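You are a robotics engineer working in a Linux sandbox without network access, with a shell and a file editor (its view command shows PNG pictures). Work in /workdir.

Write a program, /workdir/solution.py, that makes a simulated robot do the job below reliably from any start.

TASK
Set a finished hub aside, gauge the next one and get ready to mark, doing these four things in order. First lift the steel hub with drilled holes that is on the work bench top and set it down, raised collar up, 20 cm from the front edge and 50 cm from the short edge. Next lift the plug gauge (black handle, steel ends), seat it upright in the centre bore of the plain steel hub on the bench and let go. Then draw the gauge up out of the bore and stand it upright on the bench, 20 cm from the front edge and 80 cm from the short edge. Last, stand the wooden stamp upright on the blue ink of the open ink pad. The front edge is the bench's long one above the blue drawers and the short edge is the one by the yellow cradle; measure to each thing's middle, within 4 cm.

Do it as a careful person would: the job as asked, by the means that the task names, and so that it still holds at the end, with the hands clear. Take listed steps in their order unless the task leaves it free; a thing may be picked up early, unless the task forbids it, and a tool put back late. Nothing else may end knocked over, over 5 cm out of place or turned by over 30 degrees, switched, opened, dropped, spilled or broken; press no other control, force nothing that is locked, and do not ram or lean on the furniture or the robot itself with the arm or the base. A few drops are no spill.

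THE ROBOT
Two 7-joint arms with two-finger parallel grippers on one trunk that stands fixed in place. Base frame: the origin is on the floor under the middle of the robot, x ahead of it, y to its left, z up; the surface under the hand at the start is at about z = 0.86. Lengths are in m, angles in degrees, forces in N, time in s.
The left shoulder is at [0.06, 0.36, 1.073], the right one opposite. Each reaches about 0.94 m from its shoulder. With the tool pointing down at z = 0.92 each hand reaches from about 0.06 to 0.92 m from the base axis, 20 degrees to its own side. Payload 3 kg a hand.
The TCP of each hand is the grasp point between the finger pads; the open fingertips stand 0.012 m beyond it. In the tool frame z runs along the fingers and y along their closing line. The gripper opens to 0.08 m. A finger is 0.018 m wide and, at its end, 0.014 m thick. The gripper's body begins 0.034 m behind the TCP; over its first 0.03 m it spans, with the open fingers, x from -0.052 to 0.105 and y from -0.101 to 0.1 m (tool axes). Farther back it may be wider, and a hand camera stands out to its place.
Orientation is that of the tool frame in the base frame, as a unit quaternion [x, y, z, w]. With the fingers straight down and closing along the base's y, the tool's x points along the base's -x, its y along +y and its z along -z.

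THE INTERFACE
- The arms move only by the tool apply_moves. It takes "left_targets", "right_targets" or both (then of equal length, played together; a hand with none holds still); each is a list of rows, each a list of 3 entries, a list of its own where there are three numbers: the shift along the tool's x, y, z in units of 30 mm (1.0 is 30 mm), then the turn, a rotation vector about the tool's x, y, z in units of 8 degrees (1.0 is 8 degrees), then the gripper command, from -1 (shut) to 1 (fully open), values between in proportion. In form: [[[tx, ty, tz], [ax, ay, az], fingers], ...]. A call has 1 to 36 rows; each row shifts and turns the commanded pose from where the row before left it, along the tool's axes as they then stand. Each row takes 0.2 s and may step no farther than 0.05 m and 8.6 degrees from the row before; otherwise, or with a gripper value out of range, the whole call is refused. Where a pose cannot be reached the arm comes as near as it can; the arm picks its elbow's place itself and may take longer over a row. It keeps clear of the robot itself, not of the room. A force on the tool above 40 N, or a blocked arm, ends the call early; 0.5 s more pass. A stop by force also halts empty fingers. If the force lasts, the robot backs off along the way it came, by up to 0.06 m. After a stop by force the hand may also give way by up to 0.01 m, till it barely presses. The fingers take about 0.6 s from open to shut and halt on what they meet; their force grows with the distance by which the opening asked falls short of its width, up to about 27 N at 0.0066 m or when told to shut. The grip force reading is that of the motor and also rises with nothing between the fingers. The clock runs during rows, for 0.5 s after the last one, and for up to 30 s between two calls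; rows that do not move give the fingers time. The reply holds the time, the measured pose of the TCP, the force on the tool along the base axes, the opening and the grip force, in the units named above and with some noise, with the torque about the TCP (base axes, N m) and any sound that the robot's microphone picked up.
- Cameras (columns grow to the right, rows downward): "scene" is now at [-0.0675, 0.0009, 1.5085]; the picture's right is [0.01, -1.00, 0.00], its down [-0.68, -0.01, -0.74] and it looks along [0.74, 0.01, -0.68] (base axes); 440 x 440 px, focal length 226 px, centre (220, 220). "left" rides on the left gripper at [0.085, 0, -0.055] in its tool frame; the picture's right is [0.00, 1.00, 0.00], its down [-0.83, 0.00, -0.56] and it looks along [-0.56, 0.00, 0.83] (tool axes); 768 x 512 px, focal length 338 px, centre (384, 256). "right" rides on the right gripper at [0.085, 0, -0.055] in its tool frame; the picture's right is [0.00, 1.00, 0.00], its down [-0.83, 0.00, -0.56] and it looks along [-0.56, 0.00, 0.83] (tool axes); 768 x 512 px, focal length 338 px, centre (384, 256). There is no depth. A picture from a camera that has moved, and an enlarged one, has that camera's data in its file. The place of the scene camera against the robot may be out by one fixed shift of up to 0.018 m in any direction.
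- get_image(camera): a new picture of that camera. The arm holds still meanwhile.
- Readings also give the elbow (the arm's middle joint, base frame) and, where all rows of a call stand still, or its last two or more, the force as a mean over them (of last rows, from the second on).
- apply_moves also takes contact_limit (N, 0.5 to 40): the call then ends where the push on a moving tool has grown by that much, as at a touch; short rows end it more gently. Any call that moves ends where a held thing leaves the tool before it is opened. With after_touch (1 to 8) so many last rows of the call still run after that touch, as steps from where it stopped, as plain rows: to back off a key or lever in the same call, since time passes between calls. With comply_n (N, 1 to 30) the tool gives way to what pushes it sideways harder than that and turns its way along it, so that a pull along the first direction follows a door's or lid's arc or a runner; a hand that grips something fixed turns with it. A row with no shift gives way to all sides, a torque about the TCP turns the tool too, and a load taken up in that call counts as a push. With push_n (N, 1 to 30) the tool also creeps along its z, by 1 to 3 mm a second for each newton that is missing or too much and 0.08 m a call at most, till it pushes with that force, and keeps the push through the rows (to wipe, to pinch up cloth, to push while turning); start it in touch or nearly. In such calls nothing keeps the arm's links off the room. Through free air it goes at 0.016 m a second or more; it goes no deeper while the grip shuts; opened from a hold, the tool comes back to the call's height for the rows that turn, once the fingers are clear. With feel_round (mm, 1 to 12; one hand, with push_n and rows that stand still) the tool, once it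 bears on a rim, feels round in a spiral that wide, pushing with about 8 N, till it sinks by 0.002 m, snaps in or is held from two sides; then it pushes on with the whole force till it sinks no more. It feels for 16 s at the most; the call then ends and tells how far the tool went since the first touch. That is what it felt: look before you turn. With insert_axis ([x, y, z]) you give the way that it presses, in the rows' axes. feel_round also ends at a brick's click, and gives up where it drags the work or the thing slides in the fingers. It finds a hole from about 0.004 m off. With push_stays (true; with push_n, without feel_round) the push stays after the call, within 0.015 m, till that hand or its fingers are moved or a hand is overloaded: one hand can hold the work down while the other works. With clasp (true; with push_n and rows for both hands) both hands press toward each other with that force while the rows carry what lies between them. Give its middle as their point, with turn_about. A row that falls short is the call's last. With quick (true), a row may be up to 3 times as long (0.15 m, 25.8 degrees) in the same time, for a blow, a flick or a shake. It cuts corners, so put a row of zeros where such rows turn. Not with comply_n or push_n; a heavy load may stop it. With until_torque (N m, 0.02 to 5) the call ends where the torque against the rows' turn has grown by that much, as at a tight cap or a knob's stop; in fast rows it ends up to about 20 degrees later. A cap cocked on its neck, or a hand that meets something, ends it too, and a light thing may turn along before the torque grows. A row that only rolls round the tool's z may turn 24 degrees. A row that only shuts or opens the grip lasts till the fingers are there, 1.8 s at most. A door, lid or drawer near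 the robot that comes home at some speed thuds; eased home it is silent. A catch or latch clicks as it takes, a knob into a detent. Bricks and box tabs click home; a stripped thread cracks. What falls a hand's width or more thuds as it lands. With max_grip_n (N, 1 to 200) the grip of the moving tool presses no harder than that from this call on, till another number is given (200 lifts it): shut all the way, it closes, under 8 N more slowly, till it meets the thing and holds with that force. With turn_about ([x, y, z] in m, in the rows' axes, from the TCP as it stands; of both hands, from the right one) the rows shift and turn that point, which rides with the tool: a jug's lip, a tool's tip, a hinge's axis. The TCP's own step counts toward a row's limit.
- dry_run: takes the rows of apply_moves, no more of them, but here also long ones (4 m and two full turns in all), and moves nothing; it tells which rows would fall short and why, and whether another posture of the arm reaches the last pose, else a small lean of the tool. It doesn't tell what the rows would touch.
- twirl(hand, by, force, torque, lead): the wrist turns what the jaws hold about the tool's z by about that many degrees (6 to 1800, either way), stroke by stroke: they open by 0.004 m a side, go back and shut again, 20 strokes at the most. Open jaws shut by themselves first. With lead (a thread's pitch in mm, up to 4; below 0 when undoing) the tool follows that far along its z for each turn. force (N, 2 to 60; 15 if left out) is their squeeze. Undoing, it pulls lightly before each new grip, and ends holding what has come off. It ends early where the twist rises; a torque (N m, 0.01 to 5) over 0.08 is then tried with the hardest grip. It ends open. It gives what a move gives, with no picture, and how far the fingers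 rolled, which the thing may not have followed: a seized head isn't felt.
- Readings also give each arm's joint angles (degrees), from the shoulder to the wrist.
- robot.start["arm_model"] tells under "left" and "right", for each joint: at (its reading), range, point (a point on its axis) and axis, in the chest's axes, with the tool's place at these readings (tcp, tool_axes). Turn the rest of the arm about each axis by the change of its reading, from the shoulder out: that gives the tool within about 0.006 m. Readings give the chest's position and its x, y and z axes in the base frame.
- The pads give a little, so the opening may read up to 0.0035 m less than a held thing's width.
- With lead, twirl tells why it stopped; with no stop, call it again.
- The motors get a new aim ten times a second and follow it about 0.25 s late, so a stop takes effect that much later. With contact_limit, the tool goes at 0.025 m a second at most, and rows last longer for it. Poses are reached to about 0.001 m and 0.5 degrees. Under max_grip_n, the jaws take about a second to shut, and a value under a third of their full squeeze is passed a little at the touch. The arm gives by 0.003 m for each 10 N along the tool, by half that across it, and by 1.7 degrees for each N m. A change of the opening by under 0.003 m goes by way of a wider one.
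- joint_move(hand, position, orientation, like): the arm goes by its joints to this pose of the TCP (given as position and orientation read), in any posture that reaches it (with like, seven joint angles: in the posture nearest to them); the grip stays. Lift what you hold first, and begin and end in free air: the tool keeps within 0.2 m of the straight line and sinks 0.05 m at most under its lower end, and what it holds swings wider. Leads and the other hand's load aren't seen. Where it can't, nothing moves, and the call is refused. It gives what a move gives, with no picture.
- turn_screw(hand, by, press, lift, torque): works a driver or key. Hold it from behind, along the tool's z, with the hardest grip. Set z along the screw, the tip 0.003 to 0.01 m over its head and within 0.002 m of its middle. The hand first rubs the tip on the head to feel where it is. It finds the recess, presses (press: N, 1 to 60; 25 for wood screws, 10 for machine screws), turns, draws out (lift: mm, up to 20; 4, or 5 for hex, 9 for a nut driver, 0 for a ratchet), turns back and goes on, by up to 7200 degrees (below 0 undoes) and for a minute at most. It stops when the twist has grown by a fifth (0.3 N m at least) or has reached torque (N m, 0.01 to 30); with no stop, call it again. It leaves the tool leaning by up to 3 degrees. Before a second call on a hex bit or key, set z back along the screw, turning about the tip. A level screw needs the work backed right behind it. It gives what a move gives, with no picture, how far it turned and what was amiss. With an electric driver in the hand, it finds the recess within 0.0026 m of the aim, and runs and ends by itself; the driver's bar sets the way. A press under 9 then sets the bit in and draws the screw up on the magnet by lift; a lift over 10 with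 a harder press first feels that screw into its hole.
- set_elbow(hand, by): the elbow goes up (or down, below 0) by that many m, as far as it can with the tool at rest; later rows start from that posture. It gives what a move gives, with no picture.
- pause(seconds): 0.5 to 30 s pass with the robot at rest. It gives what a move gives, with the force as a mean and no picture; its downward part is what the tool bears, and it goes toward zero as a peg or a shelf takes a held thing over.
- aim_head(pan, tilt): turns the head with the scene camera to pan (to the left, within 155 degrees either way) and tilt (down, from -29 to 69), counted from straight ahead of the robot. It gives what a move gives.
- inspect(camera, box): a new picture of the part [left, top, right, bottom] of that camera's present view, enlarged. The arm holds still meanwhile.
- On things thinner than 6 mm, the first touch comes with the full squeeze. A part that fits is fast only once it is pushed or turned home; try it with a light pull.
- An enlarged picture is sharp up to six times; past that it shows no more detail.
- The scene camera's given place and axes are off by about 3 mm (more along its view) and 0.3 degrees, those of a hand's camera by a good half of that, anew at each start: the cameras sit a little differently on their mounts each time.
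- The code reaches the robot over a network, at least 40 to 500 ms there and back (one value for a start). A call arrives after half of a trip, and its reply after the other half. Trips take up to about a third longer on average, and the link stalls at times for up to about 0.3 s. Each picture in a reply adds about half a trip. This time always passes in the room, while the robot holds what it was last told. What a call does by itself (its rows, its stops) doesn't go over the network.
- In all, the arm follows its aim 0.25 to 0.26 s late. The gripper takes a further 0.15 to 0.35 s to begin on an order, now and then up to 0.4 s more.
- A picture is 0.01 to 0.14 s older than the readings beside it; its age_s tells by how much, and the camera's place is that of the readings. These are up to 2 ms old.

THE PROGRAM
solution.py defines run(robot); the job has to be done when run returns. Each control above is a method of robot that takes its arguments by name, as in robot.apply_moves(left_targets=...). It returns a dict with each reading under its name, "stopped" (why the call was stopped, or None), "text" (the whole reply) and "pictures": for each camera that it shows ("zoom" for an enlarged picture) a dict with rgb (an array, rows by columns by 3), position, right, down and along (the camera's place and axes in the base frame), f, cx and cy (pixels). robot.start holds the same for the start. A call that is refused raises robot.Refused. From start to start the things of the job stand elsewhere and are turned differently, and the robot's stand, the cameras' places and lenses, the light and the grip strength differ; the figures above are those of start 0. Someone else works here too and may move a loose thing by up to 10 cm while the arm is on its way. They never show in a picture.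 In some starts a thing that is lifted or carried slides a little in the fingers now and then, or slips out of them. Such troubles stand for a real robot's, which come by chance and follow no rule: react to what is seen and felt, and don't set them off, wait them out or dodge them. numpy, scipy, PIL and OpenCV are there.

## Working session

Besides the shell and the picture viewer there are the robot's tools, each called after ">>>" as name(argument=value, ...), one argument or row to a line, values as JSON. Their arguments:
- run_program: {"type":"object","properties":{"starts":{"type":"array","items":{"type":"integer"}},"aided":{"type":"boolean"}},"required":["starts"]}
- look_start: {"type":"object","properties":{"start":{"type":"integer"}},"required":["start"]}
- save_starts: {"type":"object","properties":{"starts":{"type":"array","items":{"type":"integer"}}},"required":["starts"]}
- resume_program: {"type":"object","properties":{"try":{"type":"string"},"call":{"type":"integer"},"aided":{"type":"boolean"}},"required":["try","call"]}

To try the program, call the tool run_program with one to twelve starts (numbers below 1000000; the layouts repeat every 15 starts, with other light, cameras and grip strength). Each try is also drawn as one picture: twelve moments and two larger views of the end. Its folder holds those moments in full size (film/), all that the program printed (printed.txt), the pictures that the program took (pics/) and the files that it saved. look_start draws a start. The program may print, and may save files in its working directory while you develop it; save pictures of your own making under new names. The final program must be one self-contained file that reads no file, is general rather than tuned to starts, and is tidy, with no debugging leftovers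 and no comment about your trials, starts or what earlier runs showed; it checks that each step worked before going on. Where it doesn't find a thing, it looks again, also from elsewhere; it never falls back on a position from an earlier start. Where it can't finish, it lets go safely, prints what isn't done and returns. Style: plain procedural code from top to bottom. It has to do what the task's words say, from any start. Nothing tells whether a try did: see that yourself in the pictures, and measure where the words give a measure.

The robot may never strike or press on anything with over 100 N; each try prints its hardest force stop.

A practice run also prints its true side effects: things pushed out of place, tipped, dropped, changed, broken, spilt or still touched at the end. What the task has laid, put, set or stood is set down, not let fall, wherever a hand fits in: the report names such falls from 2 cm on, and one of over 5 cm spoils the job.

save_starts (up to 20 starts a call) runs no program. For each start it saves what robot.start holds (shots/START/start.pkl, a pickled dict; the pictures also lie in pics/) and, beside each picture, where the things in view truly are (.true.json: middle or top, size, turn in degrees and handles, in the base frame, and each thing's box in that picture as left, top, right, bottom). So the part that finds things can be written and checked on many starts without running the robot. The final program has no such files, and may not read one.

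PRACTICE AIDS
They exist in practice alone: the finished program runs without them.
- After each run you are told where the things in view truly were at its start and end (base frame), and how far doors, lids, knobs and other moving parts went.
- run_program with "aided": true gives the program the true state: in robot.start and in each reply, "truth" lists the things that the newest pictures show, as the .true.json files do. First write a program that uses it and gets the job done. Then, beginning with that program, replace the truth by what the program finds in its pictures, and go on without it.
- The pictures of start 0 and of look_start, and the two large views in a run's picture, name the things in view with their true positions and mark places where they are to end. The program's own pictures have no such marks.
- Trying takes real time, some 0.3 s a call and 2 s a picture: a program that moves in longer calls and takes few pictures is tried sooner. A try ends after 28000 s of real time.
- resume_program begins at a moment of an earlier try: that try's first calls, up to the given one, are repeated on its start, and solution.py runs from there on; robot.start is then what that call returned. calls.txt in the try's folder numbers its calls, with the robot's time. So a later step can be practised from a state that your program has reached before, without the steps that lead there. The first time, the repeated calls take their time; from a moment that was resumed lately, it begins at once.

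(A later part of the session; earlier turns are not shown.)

View /workdir/dev/h0.png

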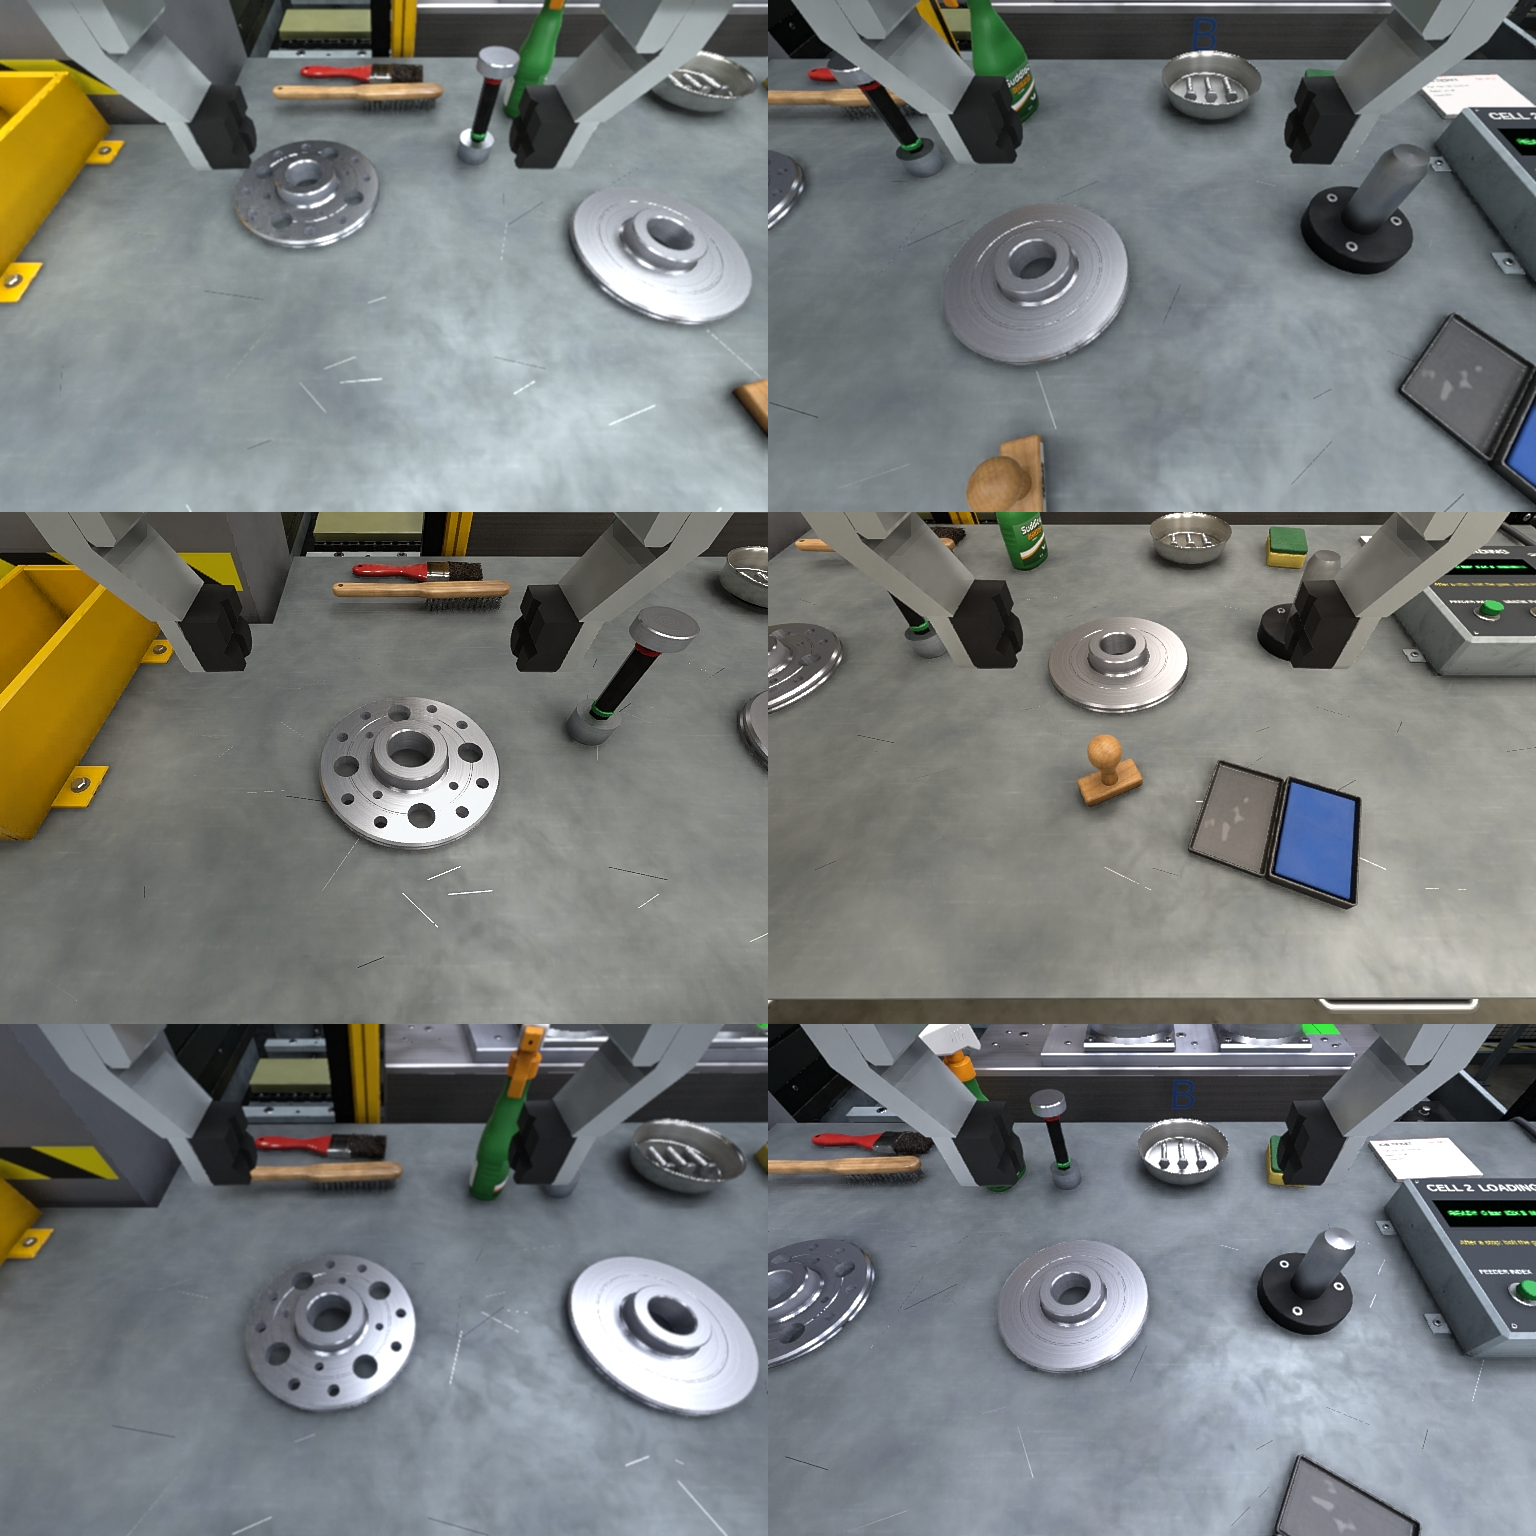

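View /workdir/dev/h1.png

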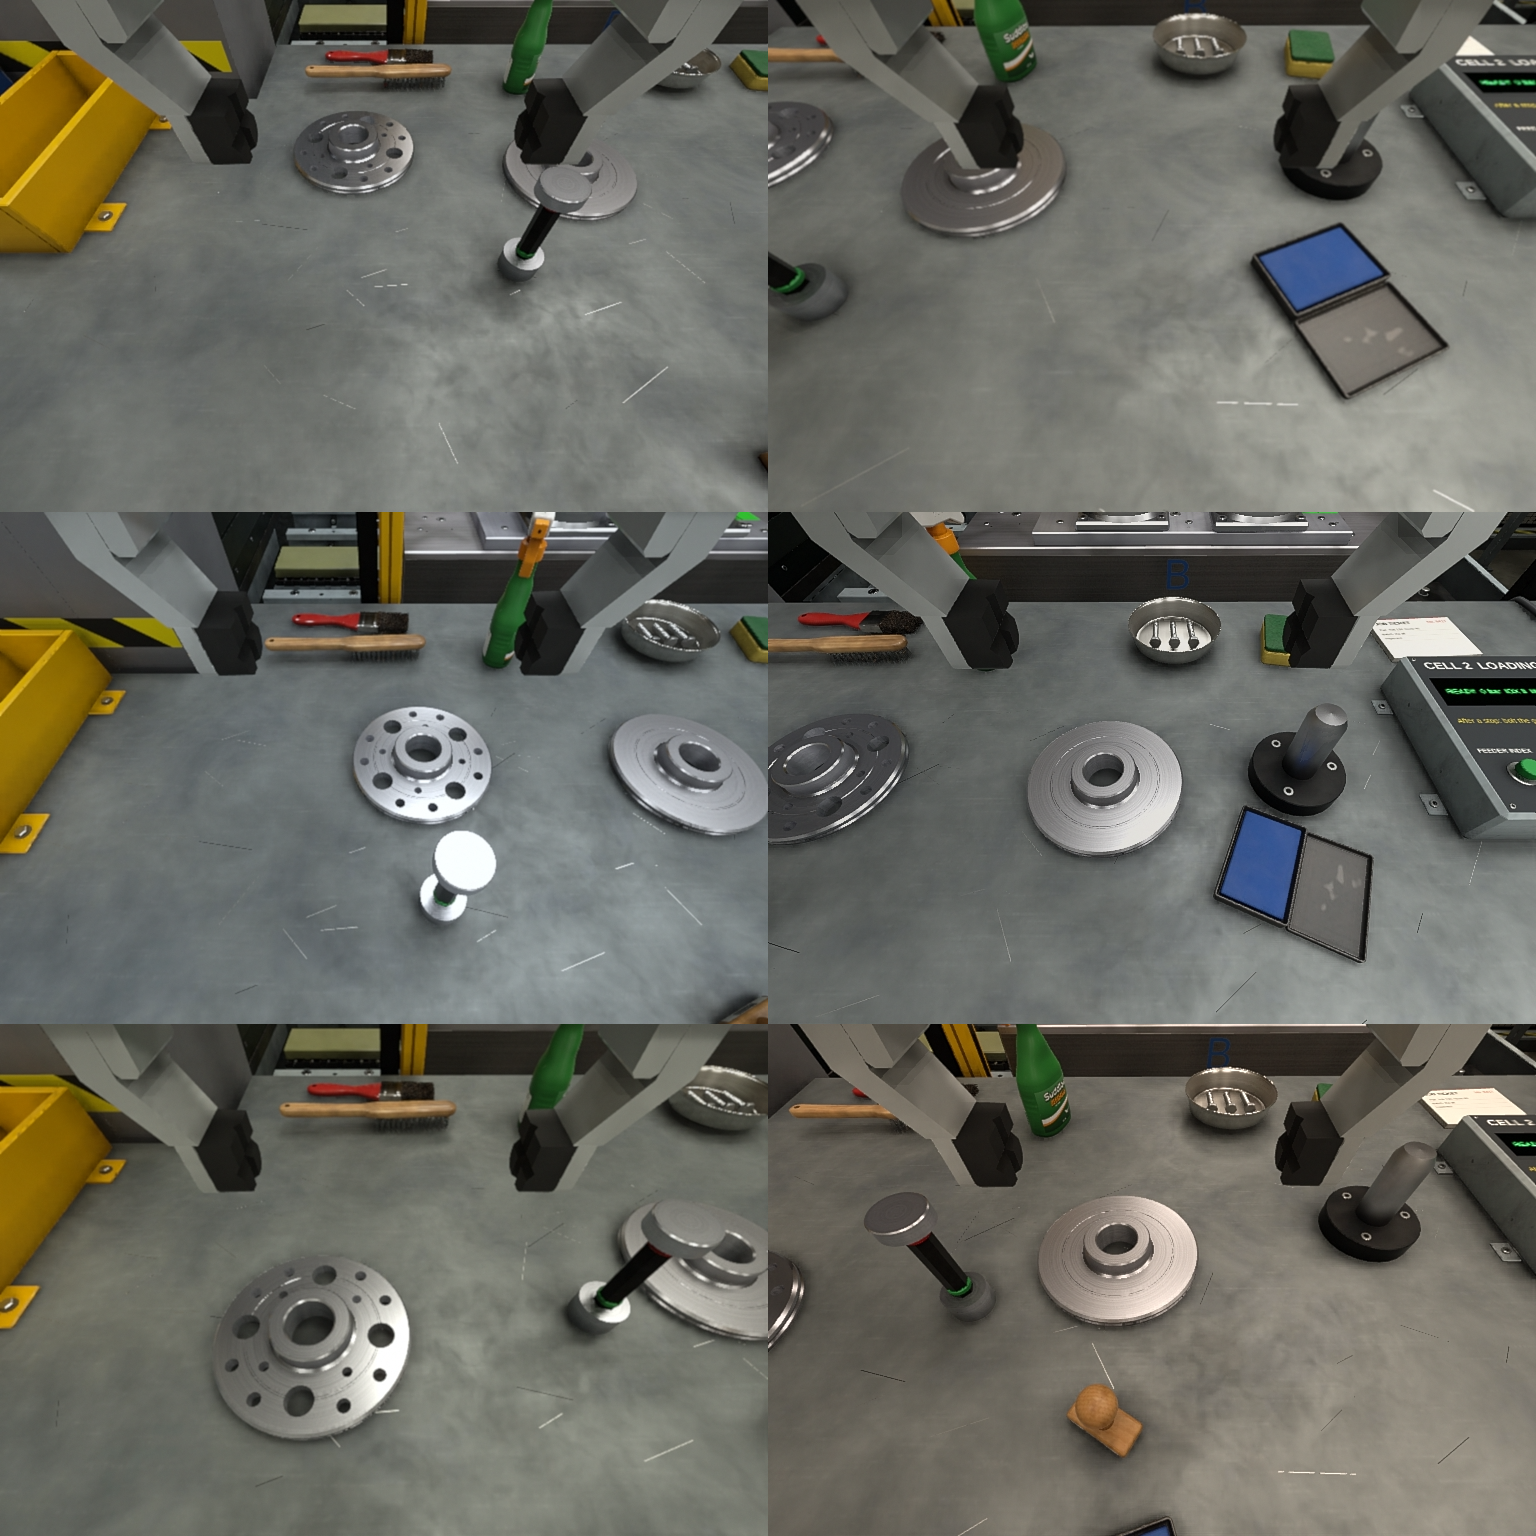

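```bash
cd /workdir; cat > dev/base.py <<'E'
import numpy as np, pickle, time, os
from scipy.spatial.transform import Rotation as Rot, Slerp
S={}
def pose(h):
    r=S['r']; return np.array(r[h+'_position'],float), Rot.from_quat(r[h+'_orientation'])
def orient(yaw=0,tilt=0):
    return Rot.from_euler('z',yaw,degrees=True)*Rot.from_euler('y',180-tilt,degrees=True)
def rows_to(p,R,goals,g,step=0.04,turn=7.5):
    rows=[]
    for q,Q in goals:
        q=np.array(q,float)
        rv=(R.inv()*Q).as_rotvec()
        n=max(1,int(np.ceil(max(np.linalg.norm(q-p)/step,np.degrees(np.linalg.norm(rv))/turn))))
        d=(q-p)/n
        for i in range(n):
            rows.append([(R.inv().apply(d)/0.03).tolist(),(np.degrees(rv)/n/8).tolist(),g])
            R=R*Rot.from_rotvec(rv/n)
        p=q
    return rows
def go(robot,h,goals,g=1.0,step=0.04,**k):
    p,R=pose(h)
    rows=rows_to(p,R,goals,g,step)
    while rows:
        t=time.time()
        r=robot.apply_moves(**{h+'_targets':rows[:36]},**k); rows=rows[36:]
        S['r']=r
        print(h,'t',r['t'],'real %.1f'%(time.time()-t),r[h+'_position'],'err',np.round(np.array(r[h+'_position'])-goals[-1][0],4),'ang %.2f'%np.degrees((pose(h)[1].inv()*goals[-1][1]).magnitude()),'F',r[h+'_wrist_force'],'gap',r[h+'_finger_gap'],r[h+'_grip_force'],r['stopped'],list(r.get('pictures',{})))
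        if r['stopped']: print(r['text']); break
    return r
def save(name,r):
    pickle.dump(r,open(name+'.pkl','wb'))
def things(r):
    return {t['name']+('_top' if 'top' in t else ''):t for t in r['truth']}
def box_of(p,X,half):
    d=np.array(X)-p['position']; z=d@p['along']
    u=p['cx']+p['f']*(d@p['right'])/z; v=p['cy']+p['f']*(d@p['down'])/z
    s=p['f']*half/z
    return [int(max(0,u-s)),int(max(0,v-s)),int(min(p['rgb'].shape[1],u+s)),int(min(p['rgb'].shape[0],v+s))]
E
cat dev/base.py > solution.py; cat >> solution.py <<'E'
def run(robot):
    S['r']=robot.start
    print(os.getcwd())
    print(robot.start['truth'])
    r=go(robot,'left',[((0.72,0.333,1.05),orient(0,0))])
    print(r['text']); print(list(r)); save('a0',r)
    z=robot.inspect(camera='left',box=box_of(r['pictures']['left'],(0.75,0.333,0.877),0.11)); save('a1',z); print(z['text']); print({k:(v if k!='rgb' else v.shape) for k,v in z['pictures']['zoom'].items()})
    r=go(robot,'left',[((0.55,0.2,1.08),orient(0,0)),((0.62,0.102,1.0),orient(0,45))]); save('a2',r)
    z=robot.inspect(camera='left',box=box_of(r['pictures']['left'],(0.824,0.102,0.93),0.09)); save('a3',z)
    z=robot.inspect(camera='left',box=box_of(r['pictures']['left'],(0.824,0.102,0.875),0.035)); save('a4',z)
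    z=robot.inspect(camera='left',box=box_of(r['pictures']['left'],(0.824,0.102,0.99),0.035)); save('a5',z)
    r=go(robot,'left',[((0.55,0.333,1.0),orient(0,35))]); save('a6',r)
    z=robot.inspect(camera='left',box=box_of(r['pictures']['left'],(0.75,0.333,0.877),0.11)); save('a7',z)
    r=go(robot,'left',[((0.45,0.5,1.2),orient(0,0))]); save('a8',r)
    r=go(robot,'left',[((0.35,0.7,1.25),orient(0,-15))]); save('a9',r)
    r=go(robot,'right',[((0.653,-0.084,1.03),orient(0,0))]); save('a10',r)
    z=robot.inspect(camera='right',box=box_of(r['pictures']['right'],(0.653,-0.084,0.89),0.045)); save('a11',z)
    r=go(robot,'right',[((0.42,-0.107,1.03),orient(0,0))]); save('a12',r)
    z=robot.inspect(camera='right',box=box_of(r['pictures']['right'],(0.468,-0.107,0.9),0.055)); save('a13',z)
    r=go(robot,'right',[((0.42,-0.27,1.03),orient(0,0)),((0.45,-0.27,0.97),orient(90,35))]); save('a14',r)
    z=robot.inspect(camera='right',box=box_of(r['pictures']['right'],(0.468,-0.107,0.9),0.055)); save('a15',z)
    r=go(robot,'right',[((0.48,-0.5,1.06),orient(0,0))]); save('a16',r)
    p,R=pose('right')
    d=robot.dry_run(right_targets=rows_to(p,R,[((0.95,-0.2,1.05),orient(0,0))],1.0)); print(d)
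    d=robot.dry_run(right_targets=rows_to(p,R,[((0.6,-0.2,1.05),orient(0,0))],1.0)); print(d)
    r=robot.pause(seconds=0.5); print(r['text'])
    t=time.time(); r=robot.get_image(camera='left'); print(r['text'],list(r),time.time()-t)
E
```

```text
(no output)
```

>>> run_program(
  starts=[0],
  aided=true,
)

```text
start 0: the program crashed; ended at 2 s after 1 calls; force stops 0; side effects: none; picture: runs/003_start0/film.png
truly, at the start (base frame, m): drilled steel hub middle [0.75, 0.333, 0.877], turned 69.0 degrees; work bench top [0.69, -0.25, 0.86], turned -90.0 degrees; bore plug gauge middle [0.824, 0.102, 0.93], turned 59.0 degrees; hub bore top [0.653, -0.084, 0.86], turned 131.0 degrees; rubber stamp middle [0.468, -0.107, 0.899], turned 14.0 degrees; ink pad top [0.493, -0.527, 0.874], turned -48.0 degrees; plain steel hub middle [0.653, -0.084, 0.877], turned 171.0 degrees; ink pad middle [0.52, -0.503, 0.868], turned -48.0 degrees; left bench drawer middle [0.441, 0.25, 0.731], slid to 0.0 (shut 0.0, open 0.34); small spray bottle trigger middle [0.911, 0.02, 1.04], turned to -0.0 degrees (shut 0.0, open 20.0)
truly, at the end (base frame, m): drilled steel hub middle [0.75, 0.333, 0.877], turned 69.0 degrees; work bench top [0.69, -0.25, 0.86], turned -90.0 degrees; bore plug gauge middle [0.824, 0.102, 0.93], turned 59.0 degrees; hub bore top [0.653, -0.084, 0.86], turned 131.0 degrees; rubber stamp middle [0.468, -0.107, 0.899], turned 14.0 degrees; ink pad top [0.493, -0.527, 0.874], turned -48.0 degrees; plain steel hub middle [0.653, -0.084, 0.877], turned 171.0 degrees; wire brush middle [0.94, 0.27, 0.88], turned -87.0 degrees; small spray bottle trigger middle [0.911, 0.02, 1.04], turned to -0.0 degrees (shut 0.0, open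 20.0); paint brush middle [1.04, 0.27, 0.868], turned -94.0 degrees; ink pad middle [0.52, -0.503, 0.868], turned -48.0 degrees; small spray bottle middle [0.94, 0.01, 0.972], turned -20.0 degrees; left bench drawer middle [0.441, 0.25, 0.731], slid to 0.0 (shut 0.0, open 0.34)
truly, parts that move: left bench drawer slides from 0 (shut) to 340 (open) mm: 0 at the start, 0 to 0 on the way, 0 at the end; small spray bottle trigger turns from 0 (shut) to 20 (open) degrees: -0 at the start, -0 to -0 on the way, -0 at the end
e': 'ink pad', 'centre': [0.52, -0.503, 0.868], 'size': [0.11, 0.144, 0.016], 'yaw': -48.0, 'tilt': 0, 'foot_top_z': [0.86, 0.876]}, {'name': 'left bench drawer', 'centre': [0.441, 0.25, 0.731], 'handles': [[0.264, 0.25, 0.745]], 'moves': 'slides', 'axis': [-1.0, 0.0, 0.0], 'now': 0.0, 'shut_open': [0.0, 0.34]}, {'name': 'small spray bottle trigger', 'centre': [0.911, 0.02, 1.04], 'handles': [[0.905, 0.023, 1.035]], 'moves': 'turns', 'axis': [-0.34, -0.94, 0.0], 'pivot': [0.915, 0.019, 1.063], 'now': -0.0, 'shut_open': [0.0, 20.0]}]
left t 2.0 real 2.4 [0.7197, 0.3331, 1.0512] err [-0.0003  0.0001  0.0012] ang 0.16 F [0.4, 0.5, 1.1] gap 0.0801 0.0 None []
t: 2.0
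left_position: [0.7197, 0.3331, 1.0512]
left_orientation: [0.0, 1.0, -0.001, -0.001]
left_wrist_force: [0.4, 0.5, 1.1]
left_moment: [0.03, -0.01, -0.02]
left_finger_gap: 0.0801
left_grip_force: 0.0
left_joint angles: [0.4, 20.7, 2.2, 93.4, -0.8, 66.1, 2.7]
left_elbow: [0.2504, 0.3611, 1.3397]
right_position: [0.5504, -0.2031, 1.1177]
right_orientation: [0.0, 1.0, 0.0, 0.0]
right_wrist_force: [0.3, 0.4, 0.6]
right_moment: [0.0, 0.02, -0.02]
right_finger_gap: 0.0798
right_grip_force: 0.0
right_joint angles: [11.7, -7.4, 5.8, 120.1, 0.8, 67.3, 17.2]
right_elbow: [0.0957, -0.3457, 1.3964]
left joints allow a turn about the tool's z of: [220.0, -120.0]
chest position: [-0.0001, -0.0002, 1.073]
chest axes: [[1.0, 0.0, 0.0003], [0.0, 1.0, 0.0001], [-0.0003, -0.0001, 1.0]]
head pan, tilt: [0.5, 42.5]
['stopped', 'text', 't', 'left_position', 'left_orientation', 'left_wrist_force', 'left_moment', 'left_finger_gap', 'left_grip_force', 'left_joint angles', 'left_elbow', 'right_position', 'right_orientation', 'right_wrist_force', 'right_moment', 'right_finger_gap', 'right_grip_force', 'right_joint angles', 'right_elbow', "left joints allow a turn about the tool's z of", 'chest position', 'chest axes', 'head pan, tilt', 'truth', 'pictures']
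Traceback (most recent call last):
  File "solution.py", line 45, in run
    z=robot.inspect(camera='left',box=box_of(r['pictures']['left'],(0.75,0.333,0.877),0.11)); save('a1',z); print(z['text']); print({k:(v if k!='rgb' else v.shape) for k,v in z['pictures']['zoom'].items()})
                                             ~~~~~~~~~~~~~^^^^^^^^
KeyError: 'left'
```

>>> run_program(
  starts=[0],
  aided=true,
)

```text
start 0: the program ran to its end; ended at 28 s after 30 calls; force stops 0; side effects: none; picture: runs/004_start0/film.png
truly, at the start (base frame, m): drilled steel hub middle [0.75, 0.333, 0.877], turned 69.0 degrees; work bench top [0.69, -0.25, 0.86], turned -90.0 degrees; bore plug gauge middle [0.824, 0.102, 0.93], turned 59.0 degrees; hub bore top [0.653, -0.084, 0.86], turned 131.0 degrees; rubber stamp middle [0.468, -0.107, 0.899], turned 14.0 degrees; ink pad top [0.493, -0.527, 0.874], turned -48.0 degrees; plain steel hub middle [0.653, -0.084, 0.877], turned 171.0 degrees; ink pad middle [0.52, -0.503, 0.868], turned -48.0 degrees; left bench drawer middle [0.441, 0.25, 0.731], slid to 0.0 (shut 0.0, open 0.34); small spray bottle trigger middle [0.911, 0.02, 1.04], turned to -0.0 degrees (shut 0.0, open 20.0)
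truly, at the end (base frame, m): drilled steel hub middle [0.75, 0.333, 0.877], turned 69.0 degrees; work bench top [0.69, -0.25, 0.86], turned -90.0 degrees; bore plug gauge middle [0.824, 0.102, 0.93], turned 59.0 degrees; hub bore top [0.653, -0.084, 0.86], turned 131.0 degrees; rubber stamp middle [0.468, -0.107, 0.899], turned 14.0 degrees; ink pad top [0.493, -0.527, 0.874], turned -48.0 degrees; ink pad middle [0.52, -0.503, 0.868], turned -48.0 degrees; mark button middle [0.675, -0.718, 0.93], slid to -0.0 (shut 0.0, open 0.004); right bench drawer middle [0.441, -0.47, 0.731], slid to 0.0 (shut 0.0, open 0.34); reset button middle [0.675, -0.788, 0.93], slid to -0.0 (shut 0.0, open 0.004); fixture clamp switch middle [0.675, -0.865, 0.934], turned to 0.0 degrees (shut 0.0, open 90.0)
truly, parts that move: left bench drawer slides from 0 (shut) to 340 (open) mm: 0 at the start, 0 to 0 on the way, 0 at the end; small spray bottle trigger turns from 0 (shut) to 20 (open) degrees: -0 at the start, -0 to -0 on the way, -0 at the end; right bench drawer slides from 0 (shut) to 340 (open) mm: 0 at the start, 0 to 0 on the way, 0 at the end; fixture clamp switch turns from 0 (shut) to 90 (open) degrees: 0 at the start, 0 to 0 on the way, 0 at the end; mark button slides from 0 (shut) to 4 (open) mm: -0 at the start, -0 to -0 on the way, -0 at the end; reset button slides from 0 (shut) to 4 (open) mm: -0 at the start, -0 to -0 on the way, -0 at the end
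'size': [0.19, 0.19, 0.034], 'yaw': 69.0, 'tilt': 0, 'foot_top_z': [0.86, 0.894]}, {'name': 'work bench', 'top': [0.69, -0.25, 0.86], 'size': [1.5, 0.8], 'yaw': -90.0}, {'name': 'bore plug gauge', 'centre': [0.824, 0.102, 0.93], 'size': [0.046, 0.046, 0.14], 'yaw': 59.0, 'tilt': 0, 'foot_top_z': [0.86, 1.0]}, {'name': 'hub bore', 'top': [0.653, -0.084, 0.86], 'size': [0.046, 0.046], 'yaw': 131.0}, {'name': 'rubber stamp', 'centre': [0.468, -0.107, 0.899], 'size': [0.062, 0.032, 0.078], 'yaw': 14.0, 'tilt': 0, 'foot_top_z': [0.86, 0.938], 'handles': [[0.468, -0.107, 0.921]]}, {'name': 'ink pad', 'top': [0.493, -0.527, 0.874], 'size': [0.096, 0.058], 'yaw': -48.0}, {'name': 'ink pad', 'centre': [0.52, -0.503, 0.868], 'size': [0.11, 0.144, 0.016], 'yaw': -48.0, 'tilt': 0, 'foot_top_z': [0.86, 0.876]}, {'name': 'mark button', 'centre': [0.675, -0.718, 0.93], 'handles': [[0.675, -0.718, 0.934]], 'moves': 'slides', 'axis': [0.0, 0.0, -1.0], 'now': -0.0, 'shut_open': [0.0, 0.004]}, {'name': 'right bench drawer', 'centre': [0.441, -0.47, 0.731], 'handles': [[0.264, -0.47, 0.745]], 'moves': 'slides', 'axis': [-1.0, 0.0, 0.0], 'now': 0.0, 'shut_open': [0.0, 0.34]}, {'name': 'reset button', 'centre': [0.675, -0.788, 0.93], 'handles': [[0.675, -0.788, 0.934]], 'moves': 'slides', 'axis': [0.0, 0.0, -1.0], 'now': -0.0, 'shut_open': [0.0, 0.004]}, {'name': 'fixture clamp switch', 'centre': [0.675, -0.865, 0.934], 'handles': [[0.675, -0.865, 0.942]], 'moves': 'turns', 'axis': [0.0, 0.0, -1.0], 'pivot': [0.675, -0.865, 0.92], 'now': 0.0, 'shut_open': [0.0, 90.0]}], 'pictures': {}}
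t: 27.3
left_position: [0.3522, 0.6989, 1.252]
left_orientation: [-0.001, 0.991, 0.005, -0.133]
left_wrist_force: [-0.9, 0.4, 0.8]
left_mean force: [0.07, -0.15, 0.08]
left_moment: [-0.02, -0.01, 0.03]
left_finger_gap: 0.0801
left_grip_force: 0.0
left_joint angles: [20.4, -23.2, -51.1, 103.6, -25.9, 104.4, -29.8]
left_elbow: [0.0132, 0.4453, 1.3808]
right_position: [0.4813, -0.5011, 1.0596]
right_orientation: [0.001, 1.0, 0.003, -0.002]
right_wrist_force: [-0.3, 0.3, 0.5]
right_mean force: [-0.03, -0.06, 0.31]
right_moment: [0.0, -0.03, 0.01]
right_finger_gap: 0.0798
right_grip_force: 0.0
right_joint angles: [5.4, -18.3, -22.8, 138.5, -7.9, 58.9, -12.2]
right_elbow: [0.0377, -0.3937, 1.3951]
chest position: [0.0002, -0.0001, 1.073]
chest axes: [[1.0, 0.0, 0.0], [0.0, 1.0, 0.0], [0.0, 0.0, 1.0]]
head pan, tilt: [0.5, 42.5]
taken ['stopped', 'text', 'taken', 'truth', 'pictures'] 1.2032904624938965
```

```bash
cd /workdir/runs/004_start0; cut -c1-330 printed.txt | head -50; ls pics; head -20 calls.txt; python3 -c "
from PIL import Image
import pickle
def im(n):
    r=pickle.load(open(n+'.pkl','rb')); p=list(r['pictures'].values())[0]; return Image.fromarray(p['rgb']).rotate(180)
W=Image.new('RGB',(1800,1300))
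x=0;y=0
for i,n in enumerate(['a1','a7','a11','a3','a4','a5']):
    I=im(n); I.thumbnail((600,650)); W.paste(I,(600*(i%3),650*(i//3)))
W.save('/workdir/dev/v1.png')
W=Image.new('RGB',(1536,1536))
for i,n in enumerate(['a13','a15','a8','a9','a16','a10']):
    I=im(n); I.thumbnail((768,512)); W.paste(I,(768*(i%2),512*(i//2)))
W.save('/workdir/dev/v2.png')
"
```

```text
left t 2.0 real 1.8 [0.7198, 0.333, 1.0515] err [-0.0002  0.      0.0015] ang 0.20 F [0.3, 0.5, 1.1] gap 0.0801 0.0 None []
pic a0 1.4
a1 [234, 63, 529, 358] {'position': array([0.6357, 0.3345, 1.1048]), 'right': array([1.3e-03, 1.0e+00, 3.0e-04]), 'down': array([ 0.8268, -0.0012,  0.5625]), 'along': array([ 5.625e-01, -5.000e-04, -8.268e-01]), 'f': 587.3, 'cx': 388.3, 'cy': 335.0, 'age_s': 0.044, 'rgb': (512, 768, 3)}
left t 5.7 real 3.2 [0.6215, 0.1022, 0.998] err [ 0.0015  0.0002 -0.002 ] ang 0.49 F [0.4, -1.4, 1.1] gap 0.0801 0.1 None []
pic a2 2.4
a3 [280, 168, 481, 368] {'position': array([0.5234, 0.1038, 0.9753]), 'right': array([-0.002 ,  1.    ,  0.0069]), 'down': array([ 0.1861, -0.0065,  0.9825]), 'along': array([ 0.9825,  0.0033, -0.1861]), 'f': 866.3, 'cx': 393.0, 'cy': 225.3, 'age_s': 0.046, 'rgb': (512, 768, 3)}
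a4 [342, 172, 418, 247] {'position': array([0.5234, 0.1039, 0.9753]), 'right': array([-0.0021,  1.    ,  0.0068]), 'down': array([ 0.1864, -0.0064,  0.9825]), 'along': array([ 0.9825,  0.0034, -0.1864]), 'f': 2310.0, 'cx': 411.3, 'cy': 573.4, 'age_s': 0.023, 'rgb': (512, 768, 3)}
a5 [340, 296, 421, 377] {'position': array([0.5234, 0.1039, 0.9753]), 'right': array([-0.0021,  1.    ,  0.0068]), 'down': array([ 0.1865, -0.0064,  0.9824]), 'along': array([ 0.9825,  0.0033, -0.1865]), 'f': 2138.9, 'cx': 406.1, 'cy': -252.8, 'age_s': 0.042, 'rgb': (512, 768, 3)}
left t 8.5 real 2.0 [0.5497, 0.3316, 0.998] err [-0.0003 -0.0014 -0.002 ] ang 0.55 F [-0.1, 0.3, 0.3] gap 0.0801 0.2 None []
pic a6 1.3
a7 [268, 139, 499, 369] {'position': array([0.45  , 0.3334, 0.9941]), 'right': array([ 0.0023,  1.    , -0.0025]), 'down': array([0.3575, 0.0015, 0.9339]), 'along': array([ 0.9339, -0.0029, -0.3574]), 'f': 753.3, 'cx': 385.1, 'cy': 260.5, 'age_s': 0.046, 'rgb': (512, 768, 3)}
left t 11.2 real 2.2 [0.446, 0.4987, 1.1996] err [-0.004  -0.0013 -0.0004] ang 0.58 F [-0.1, -0.3, -0.7] gap 0.0801 0.1 None []
pic a8 2.1
left t 13.2 real 1.9 [0.3515, 0.6994, 1.2522] err [ 0.0015 -0.0006  0.0022] ang 0.39 F [-0.6, -0.6, -0.3] gap 0.0801 0.0 None []
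pic a9 1.3
right t 15.0 real 1.9 [0.652, -0.0836, 1.0297] err [-0.001   0.0004 -0.0003] ang 0.16 F [-0.9, 0.2, 0.5] gap 0.0798 0.1 None []
pic a10 1.3
a11 [309, 121, 455, 267] {'position': array([ 0.5668, -0.0835,  1.084 ]), 'right': array([ 1.e-04,  1.e+00, -1.e-04]), 'down': array([ 8.267e-01, -1.000e-04,  5.626e-01]), 'along': array([ 5.626e-01, -2.000e-04, -8.267e-01]), 'f': 1186.7, 'cx': 391.0, 'cy': 473.4, 'age_s': 0.031, 'rgb': (512, 768, 3)}
right t 17.2 real 1.9 [0.4194, -0.1093, 1.0297] err [-0.0006 -0.0023 -0.0003] ang 0.28 F [0.4, 0.1, 0.7] gap 0.0798 0.0 None []
pic a12 1.6
a13 [305, 184, 468, 347] {'position': array([ 0.3341, -0.1091,  1.0845]), 'right': array([1.e-03, 1.e+00, 5.e-04]), 'down': array([ 0.8265, -0.0011,  0.5631]), 'along': array([ 5.631e-01, -1.000e-04, -8.265e-01]), 'f': 1062.9, 'cx': 376.1, 'cy': 226.2, 'age_s': 0.042, 'rgb': (512, 768, 3)}
right t 21.9 real 4.1 [0.4504, -0.2676, 0.97] err [0.0004 0.0024 0.    ] ang 0.18 F [-0.7, 1.0, -1.0] gap 0.0798 0.1 None []
pic a14 1.5
a15 [291, 226, 430, 365] {'position': array([ 0.4497, -0.3688,  0.9657]), 'right': array([-1.0e+00,  1.6e-03, -3.0e-04]), 'down': array([2.000e-04, 3.546e-01, 9.350e-01]), 'along': array([ 0.0015,  0.935 , -0.3546]), 'f': 1246.4, 'cx': 470.6, 'cy': 110.5, 'age_s': 0.039, 'rgb': (512, 768, 3)}
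right t 25.7 real 3.5 [0.4811, -0.5011, 1.0595] err [ 0.0011 -0.0011 -0.0005] ang 0.34 F [0.0, 0.3, -0.2] gap 0.0798 0.0 None []
pic a16 1.3
{'stopped': None, 'text': 'right hand would fall short: row 11, 12, 13, 14 (row 11: the arm is stretched; short by 0.013 m and 0.0 degrees; no clear posture reaches the last pose from here)', 'right hand would fall short': 'row 11, 12, 13, 14 (row 11: the arm is stretched; short by 0.013 m and 0.0 degrees; no clear posture reach
{'stopped': None, 'text': 'every row is in reach', 'every row is in reach': '', 'truth': [{'name': 'drilled steel hub', 'centre': [0.75, 0.333, 0.877], 'size': [0.19, 0.19, 0.034], 'yaw': 69.0, 'tilt': 0, 'foot_top_z': [0.86, 0.894]}, {'name': 'work bench', 'top': [0.69, -0.25, 0.86], 'size': [1.5, 0.8], 'yaw': -90.0}, {'name': 
t: 27.3
left_position: [0.3522, 0.6989, 1.252]
left_orientation: [-0.001, 0.991, 0.005, -0.133]
left_wrist_force: [-0.9, 0.4, 0.8]
left_mean force: [0.07, -0.15, 0.08]
left_moment: [-0.02, -0.01, 0.03]
left_finger_gap: 0.0801
left_grip_force: 0.0
left_joint angles: [20.4, -23.2, -51.1, 103.6, -25.9, 104.4, -29.8]
left_elbow: [0.0132, 0.4453, 1.3808]
right_position: [0.4813, -0.5011, 1.0596]
right_orientation: [0.001, 1.0, 0.003, -0.002]
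right_wrist_force: [-0.3, 0.3, 0.5]
right_mean force: [-0.03, -0.06, 0.31]
right_moment: [0.0, -0.03, 0.01]
right_finger_gap: 0.0798
right_grip_force: 0.0
right_joint angles: [5.4, -18.3, -22.8, 138.5, -7.9, 58.9, -12.2]
right_elbow: [0.0377, -0.3937, 1.3951]
chest position: [0.0002, -0.0001, 1.073]
chest axes: [[1.0, 0.0, 0.0], [0.0, 1.0, 0.0], [0.0, 0.0, 1.0]]
head pan, tilt: [0.5, 42.5]
000_left.json
000_left.png
000_right.json
000_right.png
000_scene.json
000_scene.png
002_left.json
002_left.png
003_zoom.json
003_zoom.png
006_left.json
006_left.png
007_zoom.json
007_zoom.png
008_zoom.json
008_zoom.png
009_zoom.json
009_zoom.png
011_left.json
011_left.png
012_zoom.json
012_zoom.png
015_left.json
015_left.png
017_left.json
017_left.png
019_right.json
019_right.png
020_zoom.json
020_zoom.png
023_right.json
023_right.png
024_zoom.json
024_zoom.png
026_right.json
026_right.png
027_zoom.json
027_zoom.png
030_right.json
030_right.png
034_left.json
034_left.png
1 2.0 s apply_moves
2 2.1 s get_image
3 2.4 s inspect
4 5.7 s apply_moves
5 5.8 s get_image
6 6.0 s inspect
7 6.2 s inspect
8 6.4 s inspect
9 8.5 s apply_moves
10 8.7 s get_image
11 8.9 s inspect
12 11.2 s apply_moves
13 11.3 s get_image
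14 13.2 s apply_moves
15 13.3 s get_image
16 15.0 s apply_moves
17 15.2 s get_image
18 15.3 s inspect
19 17.2 s apply_moves
20 17.4 s get_image
```

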